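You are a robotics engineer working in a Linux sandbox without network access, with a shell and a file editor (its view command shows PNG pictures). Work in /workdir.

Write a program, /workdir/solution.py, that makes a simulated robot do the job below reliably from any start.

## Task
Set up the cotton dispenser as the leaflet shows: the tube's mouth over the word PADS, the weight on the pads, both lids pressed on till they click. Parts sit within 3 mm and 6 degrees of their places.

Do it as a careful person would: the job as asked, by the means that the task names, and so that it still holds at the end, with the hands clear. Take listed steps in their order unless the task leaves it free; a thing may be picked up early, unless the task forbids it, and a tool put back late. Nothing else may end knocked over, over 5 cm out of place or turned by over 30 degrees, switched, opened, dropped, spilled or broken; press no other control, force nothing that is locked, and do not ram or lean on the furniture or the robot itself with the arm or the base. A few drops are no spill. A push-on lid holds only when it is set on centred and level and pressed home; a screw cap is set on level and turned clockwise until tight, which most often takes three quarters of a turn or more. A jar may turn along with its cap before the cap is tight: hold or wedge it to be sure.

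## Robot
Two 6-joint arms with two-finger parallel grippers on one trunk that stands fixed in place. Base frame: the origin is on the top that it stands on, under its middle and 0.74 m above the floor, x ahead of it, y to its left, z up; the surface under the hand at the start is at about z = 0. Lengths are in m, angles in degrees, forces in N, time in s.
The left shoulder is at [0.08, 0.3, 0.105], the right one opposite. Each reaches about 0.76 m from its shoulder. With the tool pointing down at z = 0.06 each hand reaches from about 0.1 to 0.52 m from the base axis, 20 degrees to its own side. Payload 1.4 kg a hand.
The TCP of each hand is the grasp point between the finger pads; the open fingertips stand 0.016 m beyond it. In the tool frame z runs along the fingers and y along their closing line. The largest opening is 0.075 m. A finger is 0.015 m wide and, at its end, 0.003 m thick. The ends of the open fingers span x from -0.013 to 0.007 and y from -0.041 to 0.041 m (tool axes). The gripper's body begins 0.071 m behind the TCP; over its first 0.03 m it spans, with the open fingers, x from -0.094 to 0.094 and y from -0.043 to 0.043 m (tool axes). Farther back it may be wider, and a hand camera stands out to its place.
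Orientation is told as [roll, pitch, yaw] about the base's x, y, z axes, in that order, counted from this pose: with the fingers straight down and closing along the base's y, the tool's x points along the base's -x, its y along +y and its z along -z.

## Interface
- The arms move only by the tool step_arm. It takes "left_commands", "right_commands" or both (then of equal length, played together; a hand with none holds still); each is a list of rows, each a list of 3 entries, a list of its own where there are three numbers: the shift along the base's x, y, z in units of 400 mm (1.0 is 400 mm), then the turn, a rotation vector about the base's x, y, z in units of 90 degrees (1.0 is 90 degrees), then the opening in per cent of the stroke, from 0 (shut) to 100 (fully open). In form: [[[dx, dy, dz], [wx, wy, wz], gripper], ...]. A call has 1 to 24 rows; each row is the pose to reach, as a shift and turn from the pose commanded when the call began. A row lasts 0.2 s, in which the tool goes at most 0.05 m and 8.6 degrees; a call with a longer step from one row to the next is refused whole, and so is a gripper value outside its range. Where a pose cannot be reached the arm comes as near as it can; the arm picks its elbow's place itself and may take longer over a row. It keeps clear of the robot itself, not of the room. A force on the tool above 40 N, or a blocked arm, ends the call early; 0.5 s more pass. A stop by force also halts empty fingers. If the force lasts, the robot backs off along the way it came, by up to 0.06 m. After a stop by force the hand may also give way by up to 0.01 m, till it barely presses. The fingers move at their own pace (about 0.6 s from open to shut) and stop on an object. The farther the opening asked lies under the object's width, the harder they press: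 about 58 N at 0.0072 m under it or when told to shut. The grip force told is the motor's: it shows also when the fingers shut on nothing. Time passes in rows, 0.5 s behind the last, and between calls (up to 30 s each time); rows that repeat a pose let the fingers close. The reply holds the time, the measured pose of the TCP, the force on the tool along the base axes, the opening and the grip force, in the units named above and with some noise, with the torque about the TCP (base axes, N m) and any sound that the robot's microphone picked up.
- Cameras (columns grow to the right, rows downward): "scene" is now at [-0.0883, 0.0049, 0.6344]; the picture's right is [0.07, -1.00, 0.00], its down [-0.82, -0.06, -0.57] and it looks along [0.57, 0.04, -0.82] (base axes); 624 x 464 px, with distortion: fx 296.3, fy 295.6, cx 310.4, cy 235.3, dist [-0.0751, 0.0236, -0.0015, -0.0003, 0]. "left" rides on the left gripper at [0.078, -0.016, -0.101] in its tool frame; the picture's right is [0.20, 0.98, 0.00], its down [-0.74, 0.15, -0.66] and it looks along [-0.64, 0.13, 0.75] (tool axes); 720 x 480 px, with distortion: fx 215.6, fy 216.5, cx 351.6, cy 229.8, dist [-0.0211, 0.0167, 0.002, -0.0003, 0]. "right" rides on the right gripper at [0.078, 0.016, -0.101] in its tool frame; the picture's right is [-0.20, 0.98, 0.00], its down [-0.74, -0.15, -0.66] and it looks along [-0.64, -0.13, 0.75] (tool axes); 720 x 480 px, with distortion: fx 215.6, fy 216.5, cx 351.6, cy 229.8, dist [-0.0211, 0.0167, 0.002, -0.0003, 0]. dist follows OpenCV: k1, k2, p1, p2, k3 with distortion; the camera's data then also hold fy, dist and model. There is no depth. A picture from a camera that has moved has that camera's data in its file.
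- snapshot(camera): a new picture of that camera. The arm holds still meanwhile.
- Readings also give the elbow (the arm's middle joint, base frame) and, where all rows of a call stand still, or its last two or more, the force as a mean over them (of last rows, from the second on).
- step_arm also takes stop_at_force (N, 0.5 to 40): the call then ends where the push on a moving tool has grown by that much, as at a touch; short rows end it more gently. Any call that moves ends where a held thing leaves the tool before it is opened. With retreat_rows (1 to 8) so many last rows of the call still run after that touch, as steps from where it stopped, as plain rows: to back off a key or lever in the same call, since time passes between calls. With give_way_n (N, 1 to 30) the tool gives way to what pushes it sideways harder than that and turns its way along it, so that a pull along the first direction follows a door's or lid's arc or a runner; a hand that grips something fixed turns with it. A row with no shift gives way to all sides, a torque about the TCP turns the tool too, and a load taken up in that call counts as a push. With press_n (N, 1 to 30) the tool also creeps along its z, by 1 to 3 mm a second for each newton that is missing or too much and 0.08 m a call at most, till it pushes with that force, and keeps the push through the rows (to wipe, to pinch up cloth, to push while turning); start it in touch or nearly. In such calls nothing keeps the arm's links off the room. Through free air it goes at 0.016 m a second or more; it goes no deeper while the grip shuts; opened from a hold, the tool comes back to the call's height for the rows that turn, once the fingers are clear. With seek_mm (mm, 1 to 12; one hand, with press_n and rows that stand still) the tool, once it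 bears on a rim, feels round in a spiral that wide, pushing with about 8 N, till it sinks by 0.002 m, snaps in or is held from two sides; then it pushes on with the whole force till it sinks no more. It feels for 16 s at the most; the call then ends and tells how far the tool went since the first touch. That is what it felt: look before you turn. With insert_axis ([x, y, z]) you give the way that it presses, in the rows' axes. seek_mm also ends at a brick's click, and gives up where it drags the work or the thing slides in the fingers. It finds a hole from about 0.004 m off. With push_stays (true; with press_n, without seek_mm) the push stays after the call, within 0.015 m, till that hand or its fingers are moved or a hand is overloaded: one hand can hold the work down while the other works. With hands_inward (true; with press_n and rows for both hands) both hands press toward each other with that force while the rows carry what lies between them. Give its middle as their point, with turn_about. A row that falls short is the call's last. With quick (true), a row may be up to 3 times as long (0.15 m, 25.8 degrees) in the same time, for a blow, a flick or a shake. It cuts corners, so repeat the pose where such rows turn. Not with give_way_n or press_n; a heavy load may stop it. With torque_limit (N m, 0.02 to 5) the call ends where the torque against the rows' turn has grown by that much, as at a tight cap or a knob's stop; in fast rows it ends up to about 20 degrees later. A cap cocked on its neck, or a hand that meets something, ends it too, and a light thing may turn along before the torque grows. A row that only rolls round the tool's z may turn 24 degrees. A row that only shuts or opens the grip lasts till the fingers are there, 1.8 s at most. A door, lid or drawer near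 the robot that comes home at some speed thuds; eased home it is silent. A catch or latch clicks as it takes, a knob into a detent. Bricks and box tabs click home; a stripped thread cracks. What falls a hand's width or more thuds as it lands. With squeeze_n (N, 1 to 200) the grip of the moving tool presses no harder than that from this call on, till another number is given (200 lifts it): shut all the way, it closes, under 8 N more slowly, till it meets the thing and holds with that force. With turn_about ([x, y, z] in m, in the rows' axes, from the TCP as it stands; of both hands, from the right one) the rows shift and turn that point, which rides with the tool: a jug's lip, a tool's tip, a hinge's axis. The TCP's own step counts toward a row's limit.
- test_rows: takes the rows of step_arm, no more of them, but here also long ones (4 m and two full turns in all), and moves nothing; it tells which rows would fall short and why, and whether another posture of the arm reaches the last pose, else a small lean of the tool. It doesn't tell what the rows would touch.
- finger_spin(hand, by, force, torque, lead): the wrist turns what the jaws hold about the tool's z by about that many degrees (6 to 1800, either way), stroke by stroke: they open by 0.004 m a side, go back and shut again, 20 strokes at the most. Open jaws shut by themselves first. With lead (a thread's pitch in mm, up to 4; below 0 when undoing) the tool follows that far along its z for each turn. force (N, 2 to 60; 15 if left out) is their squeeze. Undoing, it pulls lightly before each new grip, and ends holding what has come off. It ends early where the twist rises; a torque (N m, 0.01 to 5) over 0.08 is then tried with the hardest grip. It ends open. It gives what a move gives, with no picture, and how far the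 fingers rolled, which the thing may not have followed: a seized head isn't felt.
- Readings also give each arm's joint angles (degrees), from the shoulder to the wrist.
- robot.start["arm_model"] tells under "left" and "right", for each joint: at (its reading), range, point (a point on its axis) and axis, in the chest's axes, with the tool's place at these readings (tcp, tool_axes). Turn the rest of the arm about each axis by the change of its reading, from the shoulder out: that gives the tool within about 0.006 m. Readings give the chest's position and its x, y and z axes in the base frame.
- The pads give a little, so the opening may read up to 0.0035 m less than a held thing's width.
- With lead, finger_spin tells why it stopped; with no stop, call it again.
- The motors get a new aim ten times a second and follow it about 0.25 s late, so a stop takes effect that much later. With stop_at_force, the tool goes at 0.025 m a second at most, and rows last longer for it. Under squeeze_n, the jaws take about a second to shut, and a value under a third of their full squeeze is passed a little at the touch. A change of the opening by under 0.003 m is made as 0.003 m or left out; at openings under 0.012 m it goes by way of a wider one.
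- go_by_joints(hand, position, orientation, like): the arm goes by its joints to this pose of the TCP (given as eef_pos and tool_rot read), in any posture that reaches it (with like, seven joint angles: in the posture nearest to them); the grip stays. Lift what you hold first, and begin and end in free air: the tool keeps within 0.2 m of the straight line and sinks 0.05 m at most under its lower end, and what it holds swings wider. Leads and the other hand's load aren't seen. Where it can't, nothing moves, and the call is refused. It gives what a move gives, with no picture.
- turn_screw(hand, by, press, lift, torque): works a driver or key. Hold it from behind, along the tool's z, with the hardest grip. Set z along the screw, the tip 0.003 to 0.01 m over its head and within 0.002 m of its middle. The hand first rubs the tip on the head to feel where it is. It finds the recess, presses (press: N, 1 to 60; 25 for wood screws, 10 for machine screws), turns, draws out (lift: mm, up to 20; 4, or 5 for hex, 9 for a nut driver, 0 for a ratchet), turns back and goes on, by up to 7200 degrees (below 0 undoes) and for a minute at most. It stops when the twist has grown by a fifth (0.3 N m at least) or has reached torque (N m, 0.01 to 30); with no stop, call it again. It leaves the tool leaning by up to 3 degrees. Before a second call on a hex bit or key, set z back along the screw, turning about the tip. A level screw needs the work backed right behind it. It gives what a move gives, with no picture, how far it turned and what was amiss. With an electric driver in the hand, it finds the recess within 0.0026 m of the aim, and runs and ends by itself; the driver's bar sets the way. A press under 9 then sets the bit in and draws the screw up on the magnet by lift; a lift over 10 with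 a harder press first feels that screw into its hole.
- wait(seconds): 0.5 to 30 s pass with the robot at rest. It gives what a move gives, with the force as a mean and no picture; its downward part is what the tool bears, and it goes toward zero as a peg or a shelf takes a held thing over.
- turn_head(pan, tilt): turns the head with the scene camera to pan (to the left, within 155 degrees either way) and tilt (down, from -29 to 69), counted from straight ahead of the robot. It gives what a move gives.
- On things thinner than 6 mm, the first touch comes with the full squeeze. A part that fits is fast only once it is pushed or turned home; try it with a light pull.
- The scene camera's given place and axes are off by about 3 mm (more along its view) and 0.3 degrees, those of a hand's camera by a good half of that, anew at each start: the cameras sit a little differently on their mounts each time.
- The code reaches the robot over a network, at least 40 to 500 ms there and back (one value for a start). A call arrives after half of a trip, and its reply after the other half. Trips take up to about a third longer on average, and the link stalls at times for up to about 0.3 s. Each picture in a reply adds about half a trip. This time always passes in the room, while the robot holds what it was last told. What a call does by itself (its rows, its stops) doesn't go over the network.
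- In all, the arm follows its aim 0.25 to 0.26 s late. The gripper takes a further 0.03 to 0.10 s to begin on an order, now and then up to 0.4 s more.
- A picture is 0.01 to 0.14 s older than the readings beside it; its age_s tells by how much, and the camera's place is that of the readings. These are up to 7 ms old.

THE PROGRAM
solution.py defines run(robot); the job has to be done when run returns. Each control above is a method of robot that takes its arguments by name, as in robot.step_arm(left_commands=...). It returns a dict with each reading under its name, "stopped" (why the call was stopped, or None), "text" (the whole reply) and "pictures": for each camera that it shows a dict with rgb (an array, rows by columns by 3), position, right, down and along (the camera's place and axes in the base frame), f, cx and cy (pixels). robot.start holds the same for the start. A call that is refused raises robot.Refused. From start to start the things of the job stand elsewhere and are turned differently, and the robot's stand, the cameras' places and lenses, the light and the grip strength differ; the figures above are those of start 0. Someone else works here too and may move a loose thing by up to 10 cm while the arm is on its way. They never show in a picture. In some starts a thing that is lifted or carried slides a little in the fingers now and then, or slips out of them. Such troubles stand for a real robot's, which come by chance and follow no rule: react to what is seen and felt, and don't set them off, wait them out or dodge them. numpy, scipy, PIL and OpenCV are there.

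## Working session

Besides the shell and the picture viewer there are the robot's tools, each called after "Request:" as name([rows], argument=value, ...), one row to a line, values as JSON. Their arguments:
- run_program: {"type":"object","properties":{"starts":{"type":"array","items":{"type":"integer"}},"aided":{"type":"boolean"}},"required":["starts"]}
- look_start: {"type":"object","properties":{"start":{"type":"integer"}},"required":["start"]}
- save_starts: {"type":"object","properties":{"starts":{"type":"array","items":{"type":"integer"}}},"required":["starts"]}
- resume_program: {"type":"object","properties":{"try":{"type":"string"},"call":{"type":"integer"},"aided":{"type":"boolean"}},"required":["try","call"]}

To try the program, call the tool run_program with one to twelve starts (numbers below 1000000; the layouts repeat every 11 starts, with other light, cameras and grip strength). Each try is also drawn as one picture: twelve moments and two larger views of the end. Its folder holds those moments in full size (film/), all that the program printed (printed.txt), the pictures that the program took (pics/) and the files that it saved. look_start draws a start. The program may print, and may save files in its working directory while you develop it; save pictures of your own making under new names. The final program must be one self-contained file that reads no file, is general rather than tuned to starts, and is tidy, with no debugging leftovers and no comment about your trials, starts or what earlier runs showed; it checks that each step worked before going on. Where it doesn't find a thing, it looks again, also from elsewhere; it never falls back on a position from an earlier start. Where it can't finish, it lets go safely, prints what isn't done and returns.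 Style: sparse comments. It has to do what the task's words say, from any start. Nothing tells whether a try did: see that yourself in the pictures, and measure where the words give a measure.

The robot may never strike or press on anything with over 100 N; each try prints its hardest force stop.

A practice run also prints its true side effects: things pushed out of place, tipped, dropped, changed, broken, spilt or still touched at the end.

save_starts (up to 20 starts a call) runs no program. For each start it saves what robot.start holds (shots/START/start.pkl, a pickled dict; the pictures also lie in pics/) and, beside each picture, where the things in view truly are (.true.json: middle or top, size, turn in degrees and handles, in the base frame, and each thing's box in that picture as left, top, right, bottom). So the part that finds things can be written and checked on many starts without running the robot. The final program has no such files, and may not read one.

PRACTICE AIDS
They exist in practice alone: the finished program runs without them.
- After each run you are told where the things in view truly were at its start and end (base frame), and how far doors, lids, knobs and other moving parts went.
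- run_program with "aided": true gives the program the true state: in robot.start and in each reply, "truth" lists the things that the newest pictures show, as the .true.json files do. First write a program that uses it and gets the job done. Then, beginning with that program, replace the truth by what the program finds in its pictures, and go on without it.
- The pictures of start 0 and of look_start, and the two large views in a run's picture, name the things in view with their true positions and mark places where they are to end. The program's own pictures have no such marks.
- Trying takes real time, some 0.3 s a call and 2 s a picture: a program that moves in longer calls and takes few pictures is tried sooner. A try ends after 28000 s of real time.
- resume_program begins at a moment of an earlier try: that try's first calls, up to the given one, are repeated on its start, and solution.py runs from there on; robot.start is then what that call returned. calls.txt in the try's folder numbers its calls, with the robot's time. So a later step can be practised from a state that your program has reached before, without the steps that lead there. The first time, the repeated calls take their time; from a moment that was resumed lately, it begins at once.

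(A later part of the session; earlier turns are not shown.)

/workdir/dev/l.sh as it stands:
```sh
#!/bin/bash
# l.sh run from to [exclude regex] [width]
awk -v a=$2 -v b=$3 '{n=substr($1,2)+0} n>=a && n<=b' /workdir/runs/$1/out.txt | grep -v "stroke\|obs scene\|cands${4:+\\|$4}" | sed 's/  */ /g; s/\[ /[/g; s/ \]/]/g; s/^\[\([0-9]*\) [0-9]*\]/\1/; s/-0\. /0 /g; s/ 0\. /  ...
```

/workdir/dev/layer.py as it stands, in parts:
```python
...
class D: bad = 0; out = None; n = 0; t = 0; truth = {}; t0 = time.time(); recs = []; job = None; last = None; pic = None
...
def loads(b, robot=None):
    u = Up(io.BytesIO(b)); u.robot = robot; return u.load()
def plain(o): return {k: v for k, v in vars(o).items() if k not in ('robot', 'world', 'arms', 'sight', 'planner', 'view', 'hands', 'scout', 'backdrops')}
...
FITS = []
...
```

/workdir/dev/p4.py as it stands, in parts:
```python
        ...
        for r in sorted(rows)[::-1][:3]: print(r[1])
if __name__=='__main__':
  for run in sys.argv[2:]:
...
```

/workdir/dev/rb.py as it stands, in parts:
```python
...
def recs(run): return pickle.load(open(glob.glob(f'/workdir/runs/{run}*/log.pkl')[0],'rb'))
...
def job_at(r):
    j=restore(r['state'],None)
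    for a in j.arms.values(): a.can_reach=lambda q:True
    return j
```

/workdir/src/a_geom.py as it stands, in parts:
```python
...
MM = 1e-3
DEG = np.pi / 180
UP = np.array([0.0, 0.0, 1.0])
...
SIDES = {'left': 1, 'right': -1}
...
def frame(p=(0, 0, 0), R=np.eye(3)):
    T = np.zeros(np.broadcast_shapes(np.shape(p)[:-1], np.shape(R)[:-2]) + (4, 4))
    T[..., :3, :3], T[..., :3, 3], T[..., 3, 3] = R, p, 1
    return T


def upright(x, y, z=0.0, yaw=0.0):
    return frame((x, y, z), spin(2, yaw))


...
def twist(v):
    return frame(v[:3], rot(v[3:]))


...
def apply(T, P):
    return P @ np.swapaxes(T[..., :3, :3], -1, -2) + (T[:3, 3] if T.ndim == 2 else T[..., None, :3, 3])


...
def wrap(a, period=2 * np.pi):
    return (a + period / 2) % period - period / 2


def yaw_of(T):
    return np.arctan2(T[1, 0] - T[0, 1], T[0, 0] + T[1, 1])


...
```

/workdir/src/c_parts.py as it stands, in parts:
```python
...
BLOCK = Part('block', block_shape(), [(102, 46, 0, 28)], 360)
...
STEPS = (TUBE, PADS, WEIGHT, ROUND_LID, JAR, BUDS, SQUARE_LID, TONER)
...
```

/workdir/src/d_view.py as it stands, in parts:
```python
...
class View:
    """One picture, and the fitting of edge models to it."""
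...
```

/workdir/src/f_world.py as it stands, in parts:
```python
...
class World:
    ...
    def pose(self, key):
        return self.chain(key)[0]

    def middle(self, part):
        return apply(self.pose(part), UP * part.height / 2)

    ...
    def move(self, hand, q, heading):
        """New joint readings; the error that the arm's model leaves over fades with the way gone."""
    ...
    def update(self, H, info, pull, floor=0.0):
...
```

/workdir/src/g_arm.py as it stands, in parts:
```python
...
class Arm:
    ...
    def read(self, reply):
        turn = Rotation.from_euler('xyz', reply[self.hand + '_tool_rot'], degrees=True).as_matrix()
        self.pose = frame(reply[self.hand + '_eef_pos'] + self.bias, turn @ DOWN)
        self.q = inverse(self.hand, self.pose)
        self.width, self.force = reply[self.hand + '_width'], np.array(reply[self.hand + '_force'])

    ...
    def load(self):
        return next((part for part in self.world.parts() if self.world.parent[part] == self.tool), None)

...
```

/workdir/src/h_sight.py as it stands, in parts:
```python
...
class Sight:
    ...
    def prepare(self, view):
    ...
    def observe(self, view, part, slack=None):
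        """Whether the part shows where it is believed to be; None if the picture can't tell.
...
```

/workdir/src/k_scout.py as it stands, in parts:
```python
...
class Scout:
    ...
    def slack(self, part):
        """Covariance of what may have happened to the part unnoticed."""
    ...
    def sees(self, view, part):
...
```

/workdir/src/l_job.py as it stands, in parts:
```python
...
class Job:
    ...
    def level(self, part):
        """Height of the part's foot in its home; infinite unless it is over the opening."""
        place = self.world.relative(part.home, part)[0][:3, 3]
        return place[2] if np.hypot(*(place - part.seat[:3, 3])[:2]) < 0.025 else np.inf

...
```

```bash
cd /workdir && python dev/o5.py 380 2 030_42:224:jar 030_42:228:jar; dev/l.sh 030_start42 205 260 "" 200 | head -80; cat dev/o5.py dev/rb.py
```

```text
205 follow right to [16. 11. 6. -44. 30. 44.] miss [-0.01 0.8 -0.05 0.25 0.03 0.04] mm [-0.4 -0.1 -5.3] F [2.2 0.4 -0.3]
205 == insert jar real 684s
207 follow right to [43. 44. -42. -25. 33. 51.] miss [0.17 0.47 -0.25 0.21 -0.39 -0.31] mm [-0.5 0.3 -3.3] F [-0.3 0.1 -1.8]
208 obs right block True q0.80 s3 n60 d [-1.7 1.4 1. 0.5 0.3 0.2] err [-0.1 -2.4 0.1] -0.5
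208 obs right jar True q0.31 s0 n77 q0.32 s1 n78 d [-0.3 0.4 -0.1 0 0.2 -0.8] err [-0.8 -0.9 -0.5] -0.3
209 follow right to [43. 43. -39. -27. 33. 52.] miss [0.07 0.78 -0.99 0.8 -0.12 0.22] mm [0. 0.4 -2.3] F [1.4 2.4 0.]
214 trim [1.77 -0.17 -3.78 0.79 -0.47 -0.21] -> [0.23 0.11 -3.67 1.29 -0.04 0.15]
215 obs right block True q0.77 s2 n64 d [-1.8 1.5 0.4 0.2 0 0.2] err [-0.2 -2.4 0.1] -0.5
215 obs right jar True q0.34 s1 n78 q0.34 s1 n78 d [0.1 0.1 -0.2 -0.1 0 -0.2] err [-0.3 -0.4 -0.2] 0.0
223 trim [-1.09 1. -2.75 1.54 -0.06 0.53] -> [0.41 -0.25 -1.23 1.15 -0.17 0.29]
224 obs right block True q0.76 s1 n63 d [0.4 -0.2 0.2 0 0 -0.] err [-0.2 -2.4 0.1] -0.5
224 obs right jar True q0.35 s0 n77 q0.35 s0 n78 d [0 0.1 0 0 0.1 0.] err [-0.7 -0.4 -0.8] -0.7
225 follow right to [43. 43. -38. -28. 34. 52.] miss [0.14 0.29 -0.4 -0.07 -0.15 -0.01] mm [0.5 1.6 -0.3] F [-2.6 -0.1 -1.6]
227 trim [-0.25 -1.17 -5.17 0.37 -0.22 -0.07] -> [0.12 -0.38 -4.85 0.64 -0.13 -0.07]
228 obs right block True q0.75 s3 n64 d [0.7 -0.3 0.3 0 -0.1 -0.] err [-0.2 -2.4 0.1] -0.5
228 obs right jar True q0.29 s0 n78 q0.38 s5 n87 d [0 4.3 -3.2 2.1 0.1 2.] err [-0.1 1.6 -3.3] 1.7
229 follow right to [43. 44. -41. -25. 31. 51.] miss [-0.08 0.63 -0.79 0.54 -0.21 0.15] mm [1.5 -0.5 -1.9] F [-2.2 -2.5 -2.1]
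237 trim [-0.52 1.24 -3.38 0.49 -0.49 -0.13] -> [-1.41 -0.52 -4.48 0.2 -0.33 0.1]
238 obs right block True q0.70 s2 n73 d [-1.1 0 -0.1 0.1 0.1 0.1] err [-0.2 -2.4 0.1] -0.5
238 obs right jar True q0.31 s0 n85 q0.34 s0 n84 d [0.1 -0.1 0 -0.2 -0.1 -0.2] err [0.1 1.4 -3.6] 1.3
239 trim [-2.36 -0.48 -4.37 0.52 -0.21 0.21] -> [0.23 0.01 -0.39 0.41 -0.32 -0.35]
240 bow 0.66 push 0 moved [0.04 0.64 -0.09 -0.03 -0.02 -0.07] F [-0.7 -1.4 -0.7]
240 lower rest [-0.69 -0.09 -0.17 -0.76 0.7 0.31]
241 follow right to [43. 41. -35. -30. 32. 50.] miss [0.03 -0.58 -0.91 0.89 0.08 -0.04] mm [-0.7 0 9.1] F [3.8 2.6 3.6]
242 bow 1.20 push 0 moved [-0.04 0.07 -0.04 -0.05 0.12 -0.06] F [-2.8 -2.1 -0.6]
243 bow 1.38 push 0 moved [-0.01 0.03 -0.07 0.05 0 0.01] F [2.1 2.4 2.8]
244 bow 1.65 push 0 moved [0.03 0.03 0 -0.05 -0.01 -0.04] F [-5.8 -5. -2.7]
244 lower rest [-0.26 1.41 8.93 0.57 -0.25 0.02]
245 follow right to [43. 42. -40. -26. 32. 50.] miss [0. 0 0.88 -0.34 -0.01 -0.03] mm [-1. -0.9 -4.5] F [-1.6 -1.6 -2.8]
247 follow right to [43. 44. -44. -23. 32. 50.] miss [0.02 0.35 -0.12 0.26 0.27 -0.07] mm [-1.1 0.2 -2.4] F [-1.9 -1.1 -1.6]
248 obs right block True q0.81 s1 n66 d [-0.5 0.7 0.3 0.1 0.1 0.1] err [-0.2 -2.4 0.1] -0.5
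248 obs right jar True q0.32 s0 n84 q0.36 s1 n83 d [0. -0.1 0 -0.1 0 -0.1] err [-0.1 2. -4.4] 1.5
249 follow right to [43. 43. -40. -26. 32. 50.] miss [0. 0.18 -0.34 -0.02 0.04 -0.1] mm [0.7 0.9 0.4] F [0.2 0.5 -1.]
249 trim [0.04 -0.5 -6.29 0.31 -0.47 0.05] -> [0.04 -0.5 -6.29 0.31 -0.47 0.05]
250 obs right block True q0.77 s1 n65 d [0.3 -0.3 0.1 0.1 0 0.] err [-0.2 -2.4 0.1] -0.5
250 obs right jar True q0.34 s0 n86 q0.35 s0 n84 d [0. 0 0 -0.1 0 0.] err [-0.2 1.7 -4.1] 1.5
251 trim [0.23 -0.74 -5.85 0.48 -0.48 0.] -> [0.03 -0.26 -5.77 0.55 -0.55 0.43]
252 obs right block True q0.77 s1 n65 d [-0.2 0.1 0.2 0 0. -0.] err [-0.2 -2.4 0.1] -0.5
252 obs right jar True q0.35 s0 n86 q0.36 s0 n86 d [0. 0 -0.1 0 0 0.] err [-0.2 2.6 -4.1] 1.3
252 trim [0.23 -0.53 -5.83 0.64 -0.55 0.24] -> [0.23 -0.53 -5.83 0.64 -0.55 0.24]
253 bow 1.28 push 0 moved [0.11 0.98 0.42 -0.41 -0.03 -0.15] F [0.8 0.2 -1.8]
253 lower rest [-1.16 0.81 -0.31 -0.91 0.87 -0.27]
254 follow right to [43. 41. -34. -31. 32. 50.] miss [0.14 -1. -0.12 0.18 -0.2 -0.19] mm [-0.9 0.2 8.8] F [3.6 2.4 4.2]
255 bow 1.16 push 0 moved [0.14 0.07 -0.12 0.09 0.03 0.07] F [3.3 1.5 3.1]
256 bow 1.38 push 0 moved [-0.02 -0.09 0.22 -0.25 0.04 -0.13] F [2.3 1.5 3.2]
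257 bow 1.62 push 0 moved [-0.02 0.11 -0.18 0.17 0.07 0.07] F [2.5 3.1 2.2]
257 lower rest [-1.09 2.21 8.85 0.6 -0.5 0.01]
258 follow right to [43. 42. -40. -26. 32. 50.] miss [-0.03 0.26 -0.19 0.4 -0.06 -0.03] mm [-0.3 -0.9 -1.7] F [-1.4 -1.8 -2.6]
260 follow right to [43. 43. -44. -24. 32. 51.] miss [0.17 -0.12 -0.81 -0.1 -0.01 0.18] mm [0.9 2.8 5.6] F [-0.5 0 -0.8]
# enhanced crops with per-sample trust
exec(open('dev/rb.py').read())
tiles=[];C={};size=int(sys.argv[1])
for a in sys.argv[3:]:
    run,n,k=a.split(':');n=int(n);run=run.replace('_','_start');R=C[run]=C.get(run) or pickle.load(open(f'runs/{run}/log.pkl','rb'))
    r=next(r for r in R if r['kind']=='pic' and r['n']==n);j=job_at(r);v=j.sight.prepare(view_of(r))
    p=next(p for p in ALLP if p.name.startswith(k));j.scout.sees(v,BLOCK)
    M,H=j.world.relative(v.name,p);sc=j.sight.screens(v,p)
    f=v.fit(p.shape,M,H@j.world.cov@H.T+4*MODEL_ERROR+j.scout.slack(p),sc)
    E=v.outline(p.shape,f.pose,sc);uv,_,nrm,_,_=v.trace(E,f.pose);off,tr,_=v.match(E,f.pose,2)
    lo=np.maximum(uv.min(0)-14,0).astype(int);hi=np.minimum(uv.max(0)+14,v.size).astype(int);s=size/(hi-lo).max()
    c=cv2.GaussianBlur(v.rgb,(0,0),.8)[lo[1]:hi[1],lo[0]:hi[0],::-1];m=np.median(c)
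    im=cv2.resize(np.clip((c-m)*400/m+128,0,255).astype(np.uint8),None,fx=s,fy=s,interpolation=cv2.INTER_CUBIC);ov=im.copy()
    for u,t,o,nn in zip(uv,tr,off,nrm): cv2.circle(ov,tuple(np.round(((u-lo+.5)*s-.5)*8).astype(int)),12,(0,int(255*t**.7),int(255*(1-t))),-1,cv2.LINE_AA,3)
    cv2.putText(ov,'q%.2f n%.1f l%.0f'%(f.quality,v.noise,v.level),(3,14),0,.5,(0,255,255));cv2.putText(im,a,(3,14),0,.5,(0,255,0));tiles+=[im,ov]
sheet(tiles,int(sys.argv[2]))
exec(open('/workdir/dev/base.py').read())
UNTIL,RESUME=9,''
exec(open('/workdir/dev/layer.py').read())
def recs(run): return pickle.load(open(glob.glob(f'/workdir/runs/{run}*/log.pkl')[0],'rb'))
def view_of(r):
    p=dict(r['pic']);p['rgb']=cv2.imdecode(p['rgb'],1);return View(r['cam'],p)
def job_at(r):
    j=restore(r['state'],None)
    for a in j.arms.values(): a.can_reach=lambda q:True
    return j
```

View /workdir/v/a.png

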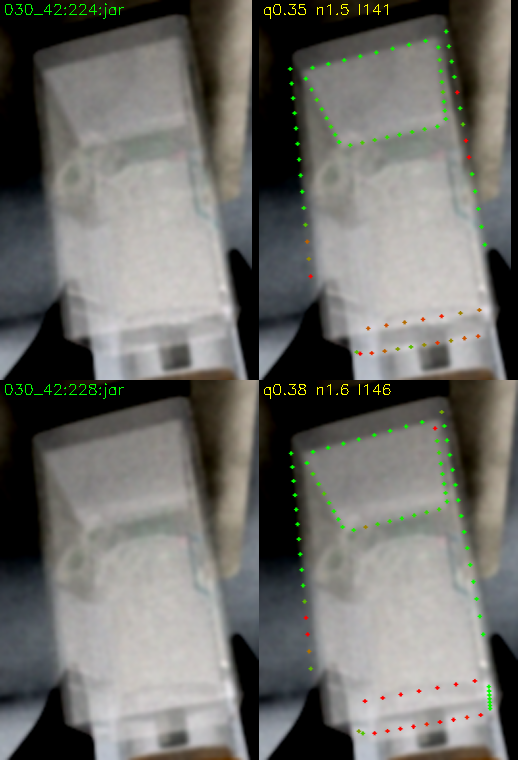

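```bash
cd /workdir && cat dev/base.py; cat dev/par.py; nproc; free -g | head -2; ls -d runs/0[2-3]* | wc -l; du -sh runs; cat > dev/h1.py <<'EOF'
# collects the sequences of pictures with a held part
exec(open('/workdir/dev/rb.py').read())
import os
out=[]
for d in sorted(glob.glob('runs/0[1-9]*')):
    if not os.path.exists(d+'/log.pkl') or int(d[5:8])<int(sys.argv[1]): continue
    try: R=pickle.load(open(d+'/log.pkl','rb'))
    except Exception as e: print(d,e); continue
    cur=None
    for r in R:
        if r['kind']!='pic': continue
        try: S=loads(r['state'])
        except Exception as e: print(d,'state',e); break
        held=[p for p in STEPS if S['world']['parent'].get(p)==(r['cam'],'tool')]
        if not held: cur=None; continue
        if cur is None or cur['part']!=held[0].name: cur=dict(run=d[5:],part=held[0].name,pics=[]); out.append(cur)
        cur['pics'].append(r)
for p in STEPS:
    s=[o for o in out if o['part']==p.name]; print(p.name,len(s),sum(len(o['pics']) for o in s))
    pickle.dump(s,open('/tmp/held_%s.pkl'%p.name.split()[0],'wb'))
EOF
time python dev/h1.py 17
```

```text
import pickle,sys,time,glob,json
for f in sorted(glob.glob('/workdir/src/*.py')): exec(compile(open(f).read(),f,'exec'))
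np.set_printoptions(precision=2,suppress=True,linewidth=170)
TN={'dispenser block':BLOCK,'pad tube':TUBE,'cotton pad stack':PADS,'steel weight':WEIGHT,'round bamboo lid':ROUND_LID,'square bud jar':JAR,'cotton bud sheaf':BUDS,'square bamboo lid':SQUARE_LID,'toner bottle':TONER,'dispenser leaflet':LEAFLETS[0]}
def shot_truth(s):
    T={}
    for c in ('scene','left','right'):
        for t in json.load(open(f'/workdir/shots/{s}/pics/000_{c}.true.json'))['things']:
            if t['name'] in TN: T[TN[t['name']]]=upright(*t['centre'][:2],0,t['yaw']*DEG)
    return T
def sheet(tiles,cols,name='a'):
    h=max(t.shape[0] for t in tiles);w=max(t.shape[1] for t in tiles)
    W=np.zeros((h*((len(tiles)+cols-1)//cols),w*cols,3),np.uint8)
    for k,t in enumerate(tiles):W[k//cols*h:k//cols*h+t.shape[0],k%cols*w:k%cols*w+t.shape[1]]=t
    cv2.imwrite(f'/workdir/v/{name}.png',W)
def draw(v,items,s=3,crop=True,size=None,r=9):
    im=np.clip(v.rgb[...,::-1]*110/v.level,0,255).astype(np.uint8)
    im[v.covered>0,2]=im[v.covered>0,2]//2+50
    A=np.vstack([v.project(apply(M,v.outline(sh,M,masked=False)[:,:3])) for sh,M in items]+[np.zeros((0,2))])
    if crop and len(A): lo=np.maximum(A.min(0)-12,0).astype(int);hi=np.minimum(A.max(0)+12,v.size).astype(int)
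    else: lo=v.size*0;hi=v.size
    if size: s=size/(hi-lo).max()
    im=cv2.resize(im[lo[1]:hi[1],lo[0]:hi[0]],None,fx=s,fy=s,interpolation=cv2.INTER_CUBIC)
    for u in A[:len(A)*(r>0)]: cv2.circle(im,tuple(np.round(((u-lo+.5)*s-.5)*8).astype(int)),r,(0,255,255),-1,cv2.LINE_AA,3)
    return im
def scatter(x,y,bad,s=None,size=520):
    im=np.full((size,size,3),255,np.uint8);lo=np.array([x.min(),y.min()]);hi=np.array([x.max(),y.max()])
    for i in range(len(x)):
        u=(np.array([x[i],y[i]])-lo)/(hi-lo)*(size-60)+40
        cv2.circle(im,(int(u[0]),size-int(u[1])),int(3 if s is None else s[i]),(0,0,255) if bad[i] else (0,160,0),-1)
    for t in np.linspace(0,1,6):
        v=lo+(hi-lo)*t;k=int(t*(size-60)+40)
        cv2.putText(im,'%.3g'%v[0],(k-15,size-10),0,.35,0);cv2.putText(im,'%.3g'%v[1],(0,size-k),0,.35,0)
    return im
def m_block(p):
    s=Shape(6).rect(102,p['hy'],28,TOP,cut=6).rect(102,p['hy'],p['z0'],cut=6,weight=.3).solid(102,p['hy'],0,28)
    s.ring(p['r1'],28,BRIGHT,at=(p['x1'],p['y']),sign=-1).rect(p['h2'],p['h2'],28,BRIGHT,at=(p['x2'],p['y']),sign=-1).ring(p['r3'],28,BRIGHT,at=(p['x3'],p['y']),sign=-1)
    s.line((-92,-p['hy']-.2,p['l1']),(92,-p['hy']-.2,p['l1']),(0,0,1),BRIGHT,weight=.5).line((-92,-p['hy']-.2,p['l0']),(92,-p['hy']-.2,p['l0']),(0,0,-1),BRIGHT,weight=.5)
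    return s
def m_tube(p):
    s=Shape(5).ring(p['rim'],p['h'],RIM,2.4).barrel(p['r'],6,112,BRIGHT,.5).ring(p['rf'],p['zf'],BRIGHT,weight=.5)
    s.spacing=4
    return s.window(p['rw'],p['arc'],p['w0'],p['w1'],TRIM,1.6)
def m_pads(p): return Shape().cylinder(p['r'],p['z0'],p['h'],foot=.7)
def m_weight(p):
    s=Shape(3).ring(p['r'],p['z'],STEP).solid(p['r'],0,p['z']-1,p['z'])
    return s.ring(p['rk'],p['h'],weight=.5).solid(p['rk'],0,p['h']-1,p['h']).solid(5.5,0,p['z'],p['h']-1)
def m_rlid(p): return Shape(3,BAMBOO).cylinder(p['r'],p['z0'],p['z1']).cylinder(p['rk'],p['z1'],p['h'],.4,.5).cylinder(p['rp'],0,p['z0'],.3)
def m_slid(p):
    return Shape(3,BAMBOO).rect(p['r'],p['r'],p['z1'],TOP).rect(p['r'],p['r'],p['z0']).solid(p['r'],p['r'],p['z0'],p['z1']).cylinder(p['rk'],p['z1'],p['h'],.4,.5).rect(p['rp'],p['rp'],0,weight=.3).solid(p['rp'],p['rp'],0,p['z0'])
def m_jar(p): return Shape(6).rect(p['rim'],p['rim'],p['h'],RIM,1.8).barrel(p['r'],5,84,BRIGHT,.5,True).rect(p['rf'],p['rf'],p['zf'],BRIGHT,weight=.5)
def m_buds(p): return Shape(3).ring(p['r'],p['z0'],PINK,rise=-1).ring(p['r'],p['z1'],PINK,rise=1).barrel(p['r'],p['z0'],p['z1'],PINK).solid(p['r'],0,3,70)
def m_toner(p):
    s=Shape().ring(p['r'],p['z0'],TEAL).barrel(p['r'],3,p['zs']-2,TEAL).solid(p['r'],0,p['z0'],p['zs']).cylinder(p['rk'],p['zk'],p['h'])
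    return s.window(p['r']+.1,p['arc'],p['w0'],p['w1'],TEAL)
PAR={'dispenser block':(m_block,dict(hy=46,z0=0,x1=-61.5,r1=27.8,x2=6.4,h2=24.9,x3=66.3,r3=19.8,y=0,l0=6,l1=22.3)),
'pad tube':(m_tube,dict(rim=25.6,h=118,r=27,rf=24.4,zf=18,rw=27,arc=43.3,w0=18.6,w1=44.5)),
'cotton pad stack':(m_pads,dict(r=22.5,z0=0,h=66)),
'steel weight':(m_weight,dict(r=22.6,z=7.3,rk=6.7,h=23)),
'round bamboo lid':(m_rlid,dict(r=27,z0=7.5,z1=15,rk=8,h=27.7,rp=21.6)),
'square bud jar':(m_jar,dict(rim=22.7,h=88,r=23.8,rf=21,zf=5.5)),
'cotton bud sheaf':(m_buds,dict(r=17.6,z0=22.5,z1=51.5)),
'square bamboo lid':(m_slid,dict(r=24,z0=7.5,z1=15,rk=8,h=27.7,rp=19.5)),
'toner bottle':(m_toner,dict(r=19,z0=1,zs=76,rk=11.8,zk=86,h=106,arc=55,w0=27.7,w1=54.7))}
2
               total        used        free      shared  buff/cache   available
Mem:               3           0           3           0           0           3
55
5.0G	runs
tube 39 157
pad stack 36 128
weight 34 136
round lid 39 140
jar 51 238
bud sheaf 41 173
square lid 27 92
toner 25 110
real	0m4.533s
user	0m1.698s
sys	0m2.369s
```

```bash
cd /workdir && cat > dev/h2.py <<'EOF'
# replays held-part sequences; error of the part's centre relative to the block's
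exec(open('/workdir/dev/rb.py').read())
def replay(o,noise=0,seed=0,shift=None):
    p=next(p for p in STEPS if p.name==o['part']); j=job_at(o['pics'][0]); w=j.world; out=[]; rng=np.random.default_rng(seed)
    hand=o['pics'][0]['cam']; arm=j.arms[hand]
    if arm.hold is not p.grip or j.level(p)==np.inf: return None
    if shift is not None: w.value[p]=w.value[p]@twist(rng.multivariate_normal(np.zeros(6),j.scout.slack(p)*shift**2))
    for r in o['pics']:
        k=job_at(r)
        for h in SIDES:
            vars(j.arms[h]).update(plain(k.arms[h])); w.move(h,k.world.posture[h],k.world.heading[h])
        P=dict(r['pic']);P['rgb']=cv2.imdecode(P['rgb'],1)+noise*rng.normal(size=(480,720,3))
        v=j.sight.prepare(View(hand,P)); j.scout.sees(v,BLOCK)
        if p.home is not BLOCK: j.sight.observe(v,p.home)
        s=j.scout.sees(v,p); q=[f.quality if f else 0 for f in FITS]; D.recs.clear()
        T=loads(r['truth'])
        if p not in T or T[p]['n']!=r['n']: continue
        b=T[p.home]; Tb=upright(*b['centre'],b['yaw']*DEG)@frame(-UP*p.home.height/2)
        Eb=w.pose(p.home); seat=np.r_[p.seat[:2,3],p.entry]
        e=(w.middle(p)-apply(Eb,seat))-(np.array(T[p]['centre'])-apply(Tb,seat))
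        ye=wrap(yaw_of(w.pose(p))-yaw_of(Eb)-(T[p]['yaw']-b['yaw'])*DEG,p.period or 1e-6)
        out.append([*(e/MM),ye/DEG,max(q or [0]),{True:1,None:0,False:-1}[s]])
    return np.array(out),np.arccos(-w.value[p][2,2])/DEG
def bench(name,verbose=False,**k):
    S=pickle.load(open(f'/tmp/held_{name}.pkl','rb')); A=[]
    for i,o in enumerate(S):
        o['pics']=o['pics'][:6]
        r=replay(o,seed=i,**k)
        if r is None or not len(r[0]): continue
        a,sl=r; a=a[:max(1,len(a)-1)]; A.append(np.r_[np.hypot(a[:,0],a[:,1])[-1],a[-1,2:4],a[:,4].mean(),a[:,5].min(),sl])
        if verbose: print(o['run'],o['pics'][0]['n'],'slant %.0f'%sl,'xy',np.hypot(a[:,0],a[:,1]).round(1),'z',a[:,2].round(1),'yaw',a[:,3].round(1),'q',a[:,4])
    A=np.array(A); print(name,k,len(A),'xy rms %.2f max %.2f | z rms %.2f max %.2f | yaw rms %.2f max %.2f | q mean %.2f min %.2f | unseen %d false %d'%(*[f(A[:,i]) for i in range(3) for f in (lambda x:np.sqrt((x**2).mean()),lambda x:np.abs(x).max())],A[:,3].mean(),A[:,3].min(),(A[:,4]==0).sum(),(A[:,4]<0).sum()),flush=True)
    return A
if __name__=='__main__' and len(sys.argv)>1: exec(sys.argv[1])
EOF
time python dev/h2.py "bench('jar',True)"
```

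```text
Traceback (most recent call last):
  File "/workdir/dev/h2.py", line 34, in <module>
    if __name__=='__main__' and len(sys.argv)>1: exec(sys.argv[1])
                                                 ~~~~^^^^^^^^^^^^^
  File "<string>", line 1, in <module>
  File "/workdir/dev/h2.py", line 28, in bench
    r=replay(o,seed=i,**k)
  File "/workdir/dev/h2.py", line 6, in replay
    if arm.hold is not p.grip or j.level(p)==np.inf: return None
       ^^^^^^^^
AttributeError: 'Arm' object has no attribute 'hold'. Did you mean: 'world'?

real	0m0.532s
user	0m0.556s
sys	0m0.119s
```

```bash
cd /workdir && sed -i "s/if arm.hold is not p.grip or/if getattr(arm,'hold',p.grip) is not p.grip or/" dev/h2.py && time python dev/h2.py "bench('jar',True)"
```

```text
018_start10 225 slant 20 xy [0.5 0.3 0.5 0.5] z [-0.4 -0.2 -0.6 -1. ] yaw [-0.6 -1.1 -1.4 -1.4] q [0.62 0.58 0.58 0.61]
018_start11 260 slant 29 xy [1.3 1.2 1.7 2. ] z [-0.5 -0.7 -0.2 -0.6] yaw [-0.6 -1.  -1.2 -1. ] q [0.45 0.53 0.54 0.5 ]
018_start12 198 slant 29 xy [0.5 0.6 1.2 0.8] z [-0.  -0.8 -1.1 -1.3] yaw [-1.2 -1.3 -2.  -1.5] q [0.55 0.54 0.48 0.54]
018_start13 180 slant 34 xy [1.6 1.2 2.2 1.9 2.1] z [-0.8 -0.9 -1.2 -0.9 -0.6] yaw [-2.  -1.9 -2.1 -1.6 -1.9] q [0.55 0.52 0.48 0.52 0.54]
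018_start14 200 slant 45 xy [1.2 1.2 0.3 0.9] z [-0.5 -0.5 -0.2 -0.4] yaw [-0.8 -1.  -1.8 -2. ] q [0.49 0.52 0.51 0.48]
018_start15 203 slant 5 xy [1.5 1.1] z [0.9 0.6] yaw [0.4 0.6] q [0.6 0. ]
018_start15 233 slant 4 xy [1.  0.6] z [0.3 0.6] yaw [ 0.5 -0. ] q [0.63 0.  ]
018_start15 261 slant 3 xy [1.  1.5] z [0.1 0.4] yaw [-0.   0.8] q [0.63 0.  ]
018_start15 290 slant 3 xy [0.8 0.8] z [0.5 0.8] yaw [0.2 0.2] q [0.63 0.  ]
018_start15 315 slant 3 xy [0.7 0.5] z [0.7 0.8] yaw [ 0.5 -0.1] q [0.61 0.  ]
018_start15 342 slant 4 xy [1.4 0.9] z [0.7 0.8] yaw [0.4 1.1] q [0.7  0.71]
018_start4 157 slant 14 xy [1.5] z [-0.6] yaw [-0.3] q [0.]
018_start5 221 slant 25 xy [1.2 1.4 1.  1.3] z [-0.5 -0.4 -0.1 -1.3] yaw [ 0.4 -0.2 -0.1 -1. ] q [0.51 0.63 0.63 0.64]
018_start6 197 slant 24 xy [0.1 0.7 0.3] z [-0.2 -0.  -0.9] yaw [-1.4 -1.3 -1.1] q [0.52 0.55 0.51]
018_start7 183 slant 39 xy [0.5 0.6 0.9 0.8 0.5] z [-0.1 -0.1 -0.6 -0.4 -0.1] yaw [-1.7 -1.8 -1.7 -1.5 -2.2] q [0.47 0.35 0.38 0.41 0.39]
018_start7 367 slant 32 xy [1.4] z [-1.2] yaw [1.] q [0.48]
018_start8 227 slant 32 xy [0.4 0.5] z [-0.8 -0.7] yaw [-1.3 -1.5] q [0.64 0.65]
018_start9 185 slant 35 xy [0.5 1.6 1.5] z [ 0.   0.  -0.2] yaw [0.8 0.4 0.8] q [0.41 0.35 0.35]
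020_start21 208 slant 24 xy [0.1 1.1 1.5] z [-0.6 -0.8 -0.8] yaw [-1.  -1.  -0.9] q [0.54 0.49 0.48]
020_start22 194 slant 29 xy [1.  0.7 1.3] z [-0.2 -0.3 -0.7] yaw [-0.9 -1.1 -1. ] q [0.57 0.59 0.61]
021_start26 169 slant 54 xy [1.2 0.8 1.4] z [-0.4 -1.  -1.2] yaw [-0.   0.4  0. ] q [0.43 0.45 0.41]
021_start27 381 slant 29 xy [1.5 1.5 1.3] z [-0.6 -1.3 -1.1] yaw [-2.3 -1.7 -1.5] q [0.47 0.46 0.48]
021_start28 170 slant 29 xy [0.6 0.2 0.7] z [-0.2 -0.1 -0.4] yaw [-0.8 -1.4 -1.2] q [0.34 0.42 0.38]
021_start29 219 slant 46 xy [3.  3.  3.2 3.  3.1] z [3.  2.1 2.  2.8 2.5] yaw [2.6 2.8 2.9 3.  3. ] q [0.39 0.39 0.41 0.38 0.35]
021_start30 228 slant 39 xy [0.3 0.9 0.5] z [-0.1 -0.5 -0.5] yaw [-1.2 -1.1 -1.4] q [0.58 0.56 0.55]
027_start32 254 slant 24 xy [0.2 0.4 0.8 0.7] z [-0.3 -0.7 -1.  -0.4] yaw [-0.6 -1.2 -1.3 -1.1] q [0.67 0.69 0.66 0.68]
027_start33 238 slant 29 xy [0.6 1.2 1.7 1.3] z [-0.7 -0.6 -0.8 -0.4] yaw [-1.5 -1.3 -1.1 -1.1] q [0.64 0.63 0.64 0.63]
027_start34 196 slant 35 xy [1.  0.8 0.6 0.8] z [-0.8 -0.6 -1.  -0.4] yaw [-2.5 -2.5 -2.1 -2.1] q [0.46 0.53 0.53 0.53]
027_start37 352 slant 54 xy [3.  2.1] z [-1.  -1.9] yaw [3.  3.3] q [0.31 0.24]
027_start37 533 slant 54 xy [5.7 6.9 6.3 6.2 5.7] z [-4.1 -3.5 -3.4 -4.  -3.8] yaw [-0.5 -0.5 -0.7 -0.5 -0.7] q [0.39 0.44 0.39 0.43 0.46]
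027_start37 613 slant 52 xy [4.5 4.4 4.6 5.7 6.3] z [-2.9 -3.1 -3.  -3.1 -3.2] yaw [-0.2  0.2 -0.6  0.5 -0.5] q [0.38 0.44 0.37 0.45 0.38]
027_start37 661 slant 50 xy [2.9 2.3 2.9 3.1] z [-1.8 -1.8 -1.7 -1.5] yaw [0.8 1.1 0.8 0.7] q [0.37 0.39 0.4  0.39]
027_start38 188 slant 29 xy [0.8 0.6] z [-0.3 -0.6] yaw [-1.6 -1.9] q [0.44 0.49]
027_start39 257 slant 29 xy [1.1 1.5 1.1 1.4 0.5] z [-1.3 -0.5 -1.4 -1.4 -0.8] yaw [-0.8 -0.9 -1.1 -1.1 -0.9] q [0.57 0.56 0.55 0.53 0.61]
030_start40 201 slant 44 xy [0.5 1. ] z [0.2 0.1] yaw [-1.8 -1.6] q [0.65 0.62]
030_start41 235 slant 39 xy [0.2 0.4 0.6 0.5] z [-1.  -1.  -1.3 -1.2] yaw [-0.2 -0.2 -0.3  0.5] q [0.24 0.27 0.28 0.24]
030_start42 208 slant 38 xy [1.6 2.1 2.  3.9 3.8] z [-0.6 -0.3 -0.8 -3.4 -3.6] yaw [ 0.1  0.5 -0.2  2.2  1.8] q [0.32 0.34 0.35 0.38 0.36]
030_start42 303 slant 38 xy [2.4 2.5 4.3 4.5 4. ] z [-1.3 -1.7 -3.7 -4.  -4. ] yaw [0.1 0.3 1.7 1.7 1.2] q [0.33 0.31 0.34 0.36 0.36]
030_start42 387 slant 40 xy [1.8 2.4] z [-0.6 -1.5] yaw [-0.7  0.1] q [0.31 0.32]
030_start43 196 slant 25 xy [1.1 1.1 1.2 1.5] z [ 0.  -0.3 -0.4 -0.6] yaw [-1.3 -1.2 -1.2 -0.9] q [0.49 0.48 0.5  0.53]
030_start44 184 slant 29 xy [1.5 1.5 1.4] z [-0.2 -0.8 -0.2] yaw [-0.5 -0.9 -0.9] q [0.6  0.67 0.64]
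030_start45 163 slant 34 xy [0.3 1.  1.3 1.2] z [ 0.3 -0.4 -0.8 -1. ] yaw [-1.7 -1.8 -2.  -2.2] q [0.54 0.54 0.54 0.53]
030_start46 256 slant 34 xy [1.2 1.3 1.8 1.6 1.5] z [-0.5 -0.5 -0.4 -1.  -0.4] yaw [-0.9 -0.6 -0.7 -1.3 -1.1] q [0.37 0.35 0.38 0.34 0.33]
030_start47 164 slant 44 xy [0.9 0.7 0.4] z [-0.4 -0.8 -1. ] yaw [0.8 0.9 1. ] q [0.53 0.5  0.49]
030_start48 183 slant 53 xy [1.6 1.7] z [-1.2 -1.8] yaw [0.4 0.3] q [0.37 0.35]
030_start49 266 slant 29 xy [0.9 0.8 1.3 1.8 1. ] z [-1.  -1.  -0.7 -0.6 -0.7] yaw [-1.6 -1.4 -1.7 -1.3 -2. ] q [0.62 0.59 0.63 0.67 0.63]
030_start50 204 slant 29 xy [1.  1.5 0.7 0.9] z [-0.4 -1.  -0.8 -0.5] yaw [-0.5 -1.3 -1.1 -1.1] q [0.59 0.59 0.56 0.58]
jar {} 47 xy rms 1.97 max 6.35 | z rms 1.41 max 3.98 | yaw rms 1.36 max 3.28 | q mean 0.46 min 0.00 | unseen 8 false 0
real	0m34.217s
user	1m6.485s
sys	0m0.335s
```

```bash
cd /workdir && python dev/o5.py 430 6 021_29:219:jar 027_37:533:jar 030_41:235:jar 030_49:266:jar 030_46:256:jar 030_45:163:jar
```

```text
(no output)
```

View /workdir/v/a.png

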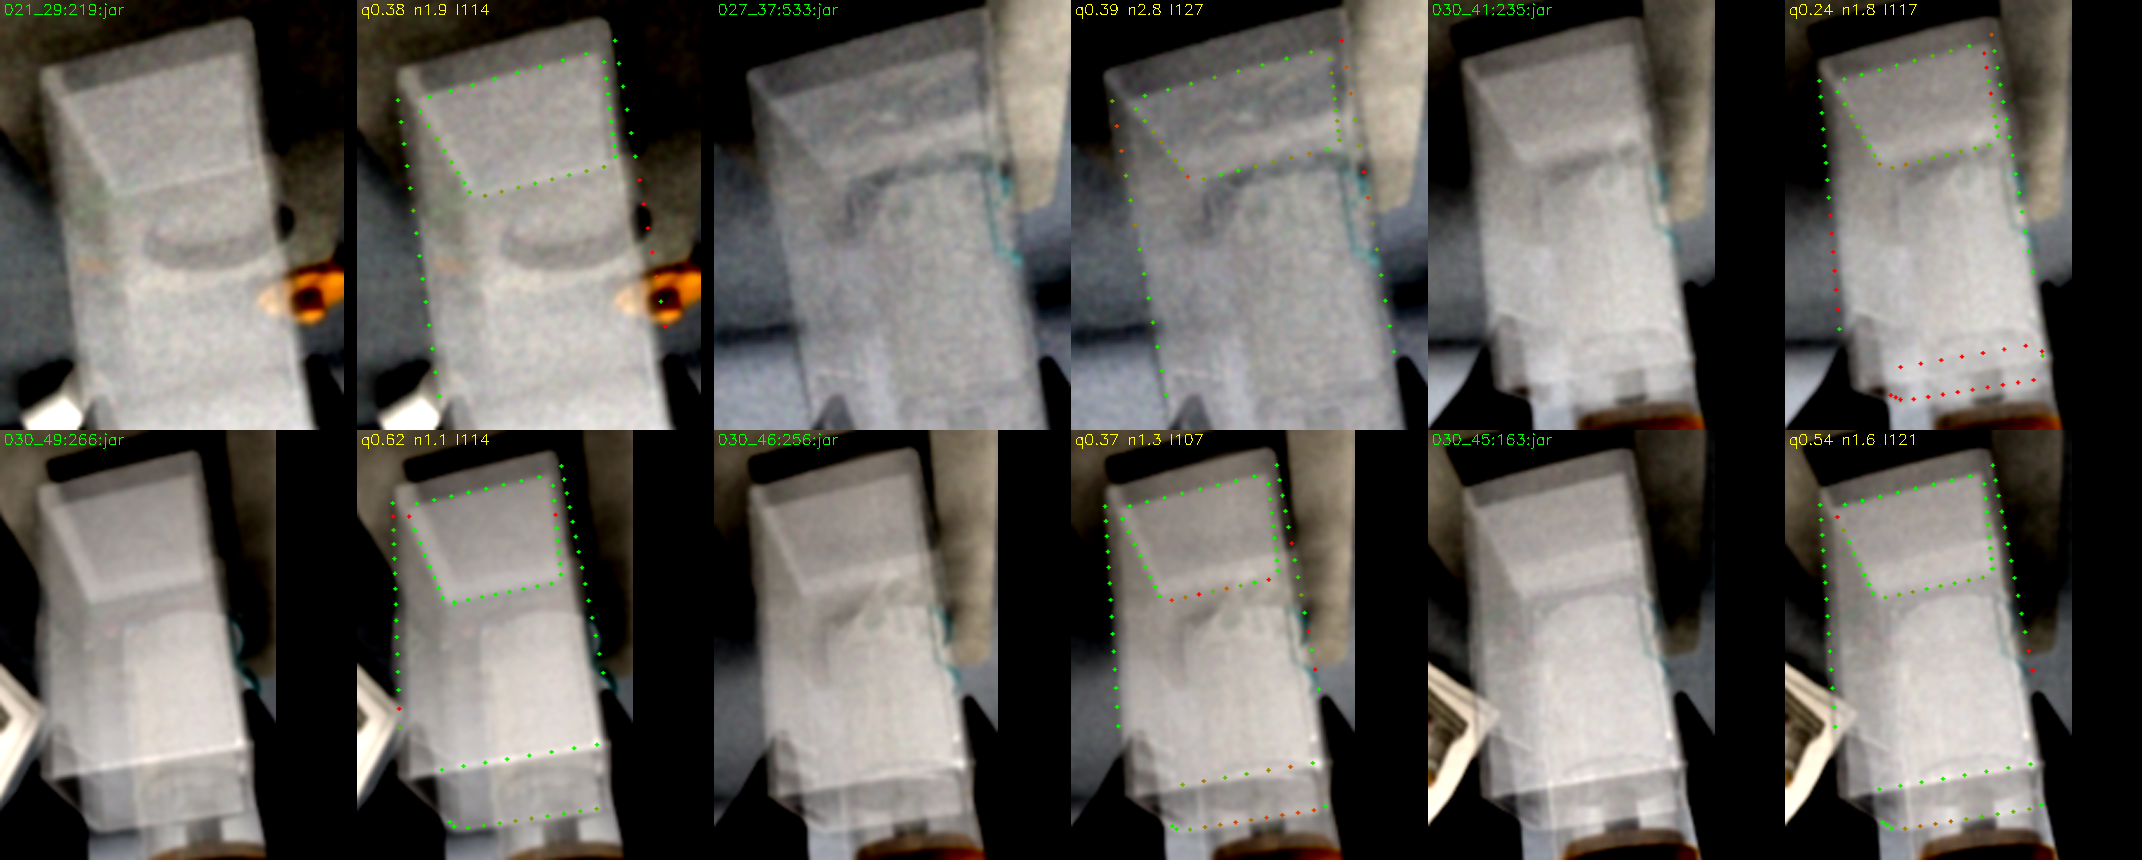

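```bash
cd /workdir && sed -e 's|np.clip((c-m)\*400/m+128,0,255)|np.clip((c-c.min())/np.ptp(c)*255,0,255)|; s|(0,0),.8)|(0,0),.3)|' dev/o5.py > dev/o6.py && python dev/o6.py 620 4 021_29:219:jar 027_37:533:jar 030_41:235:jar 030_49:266:jar
```

```text
(no output)
```

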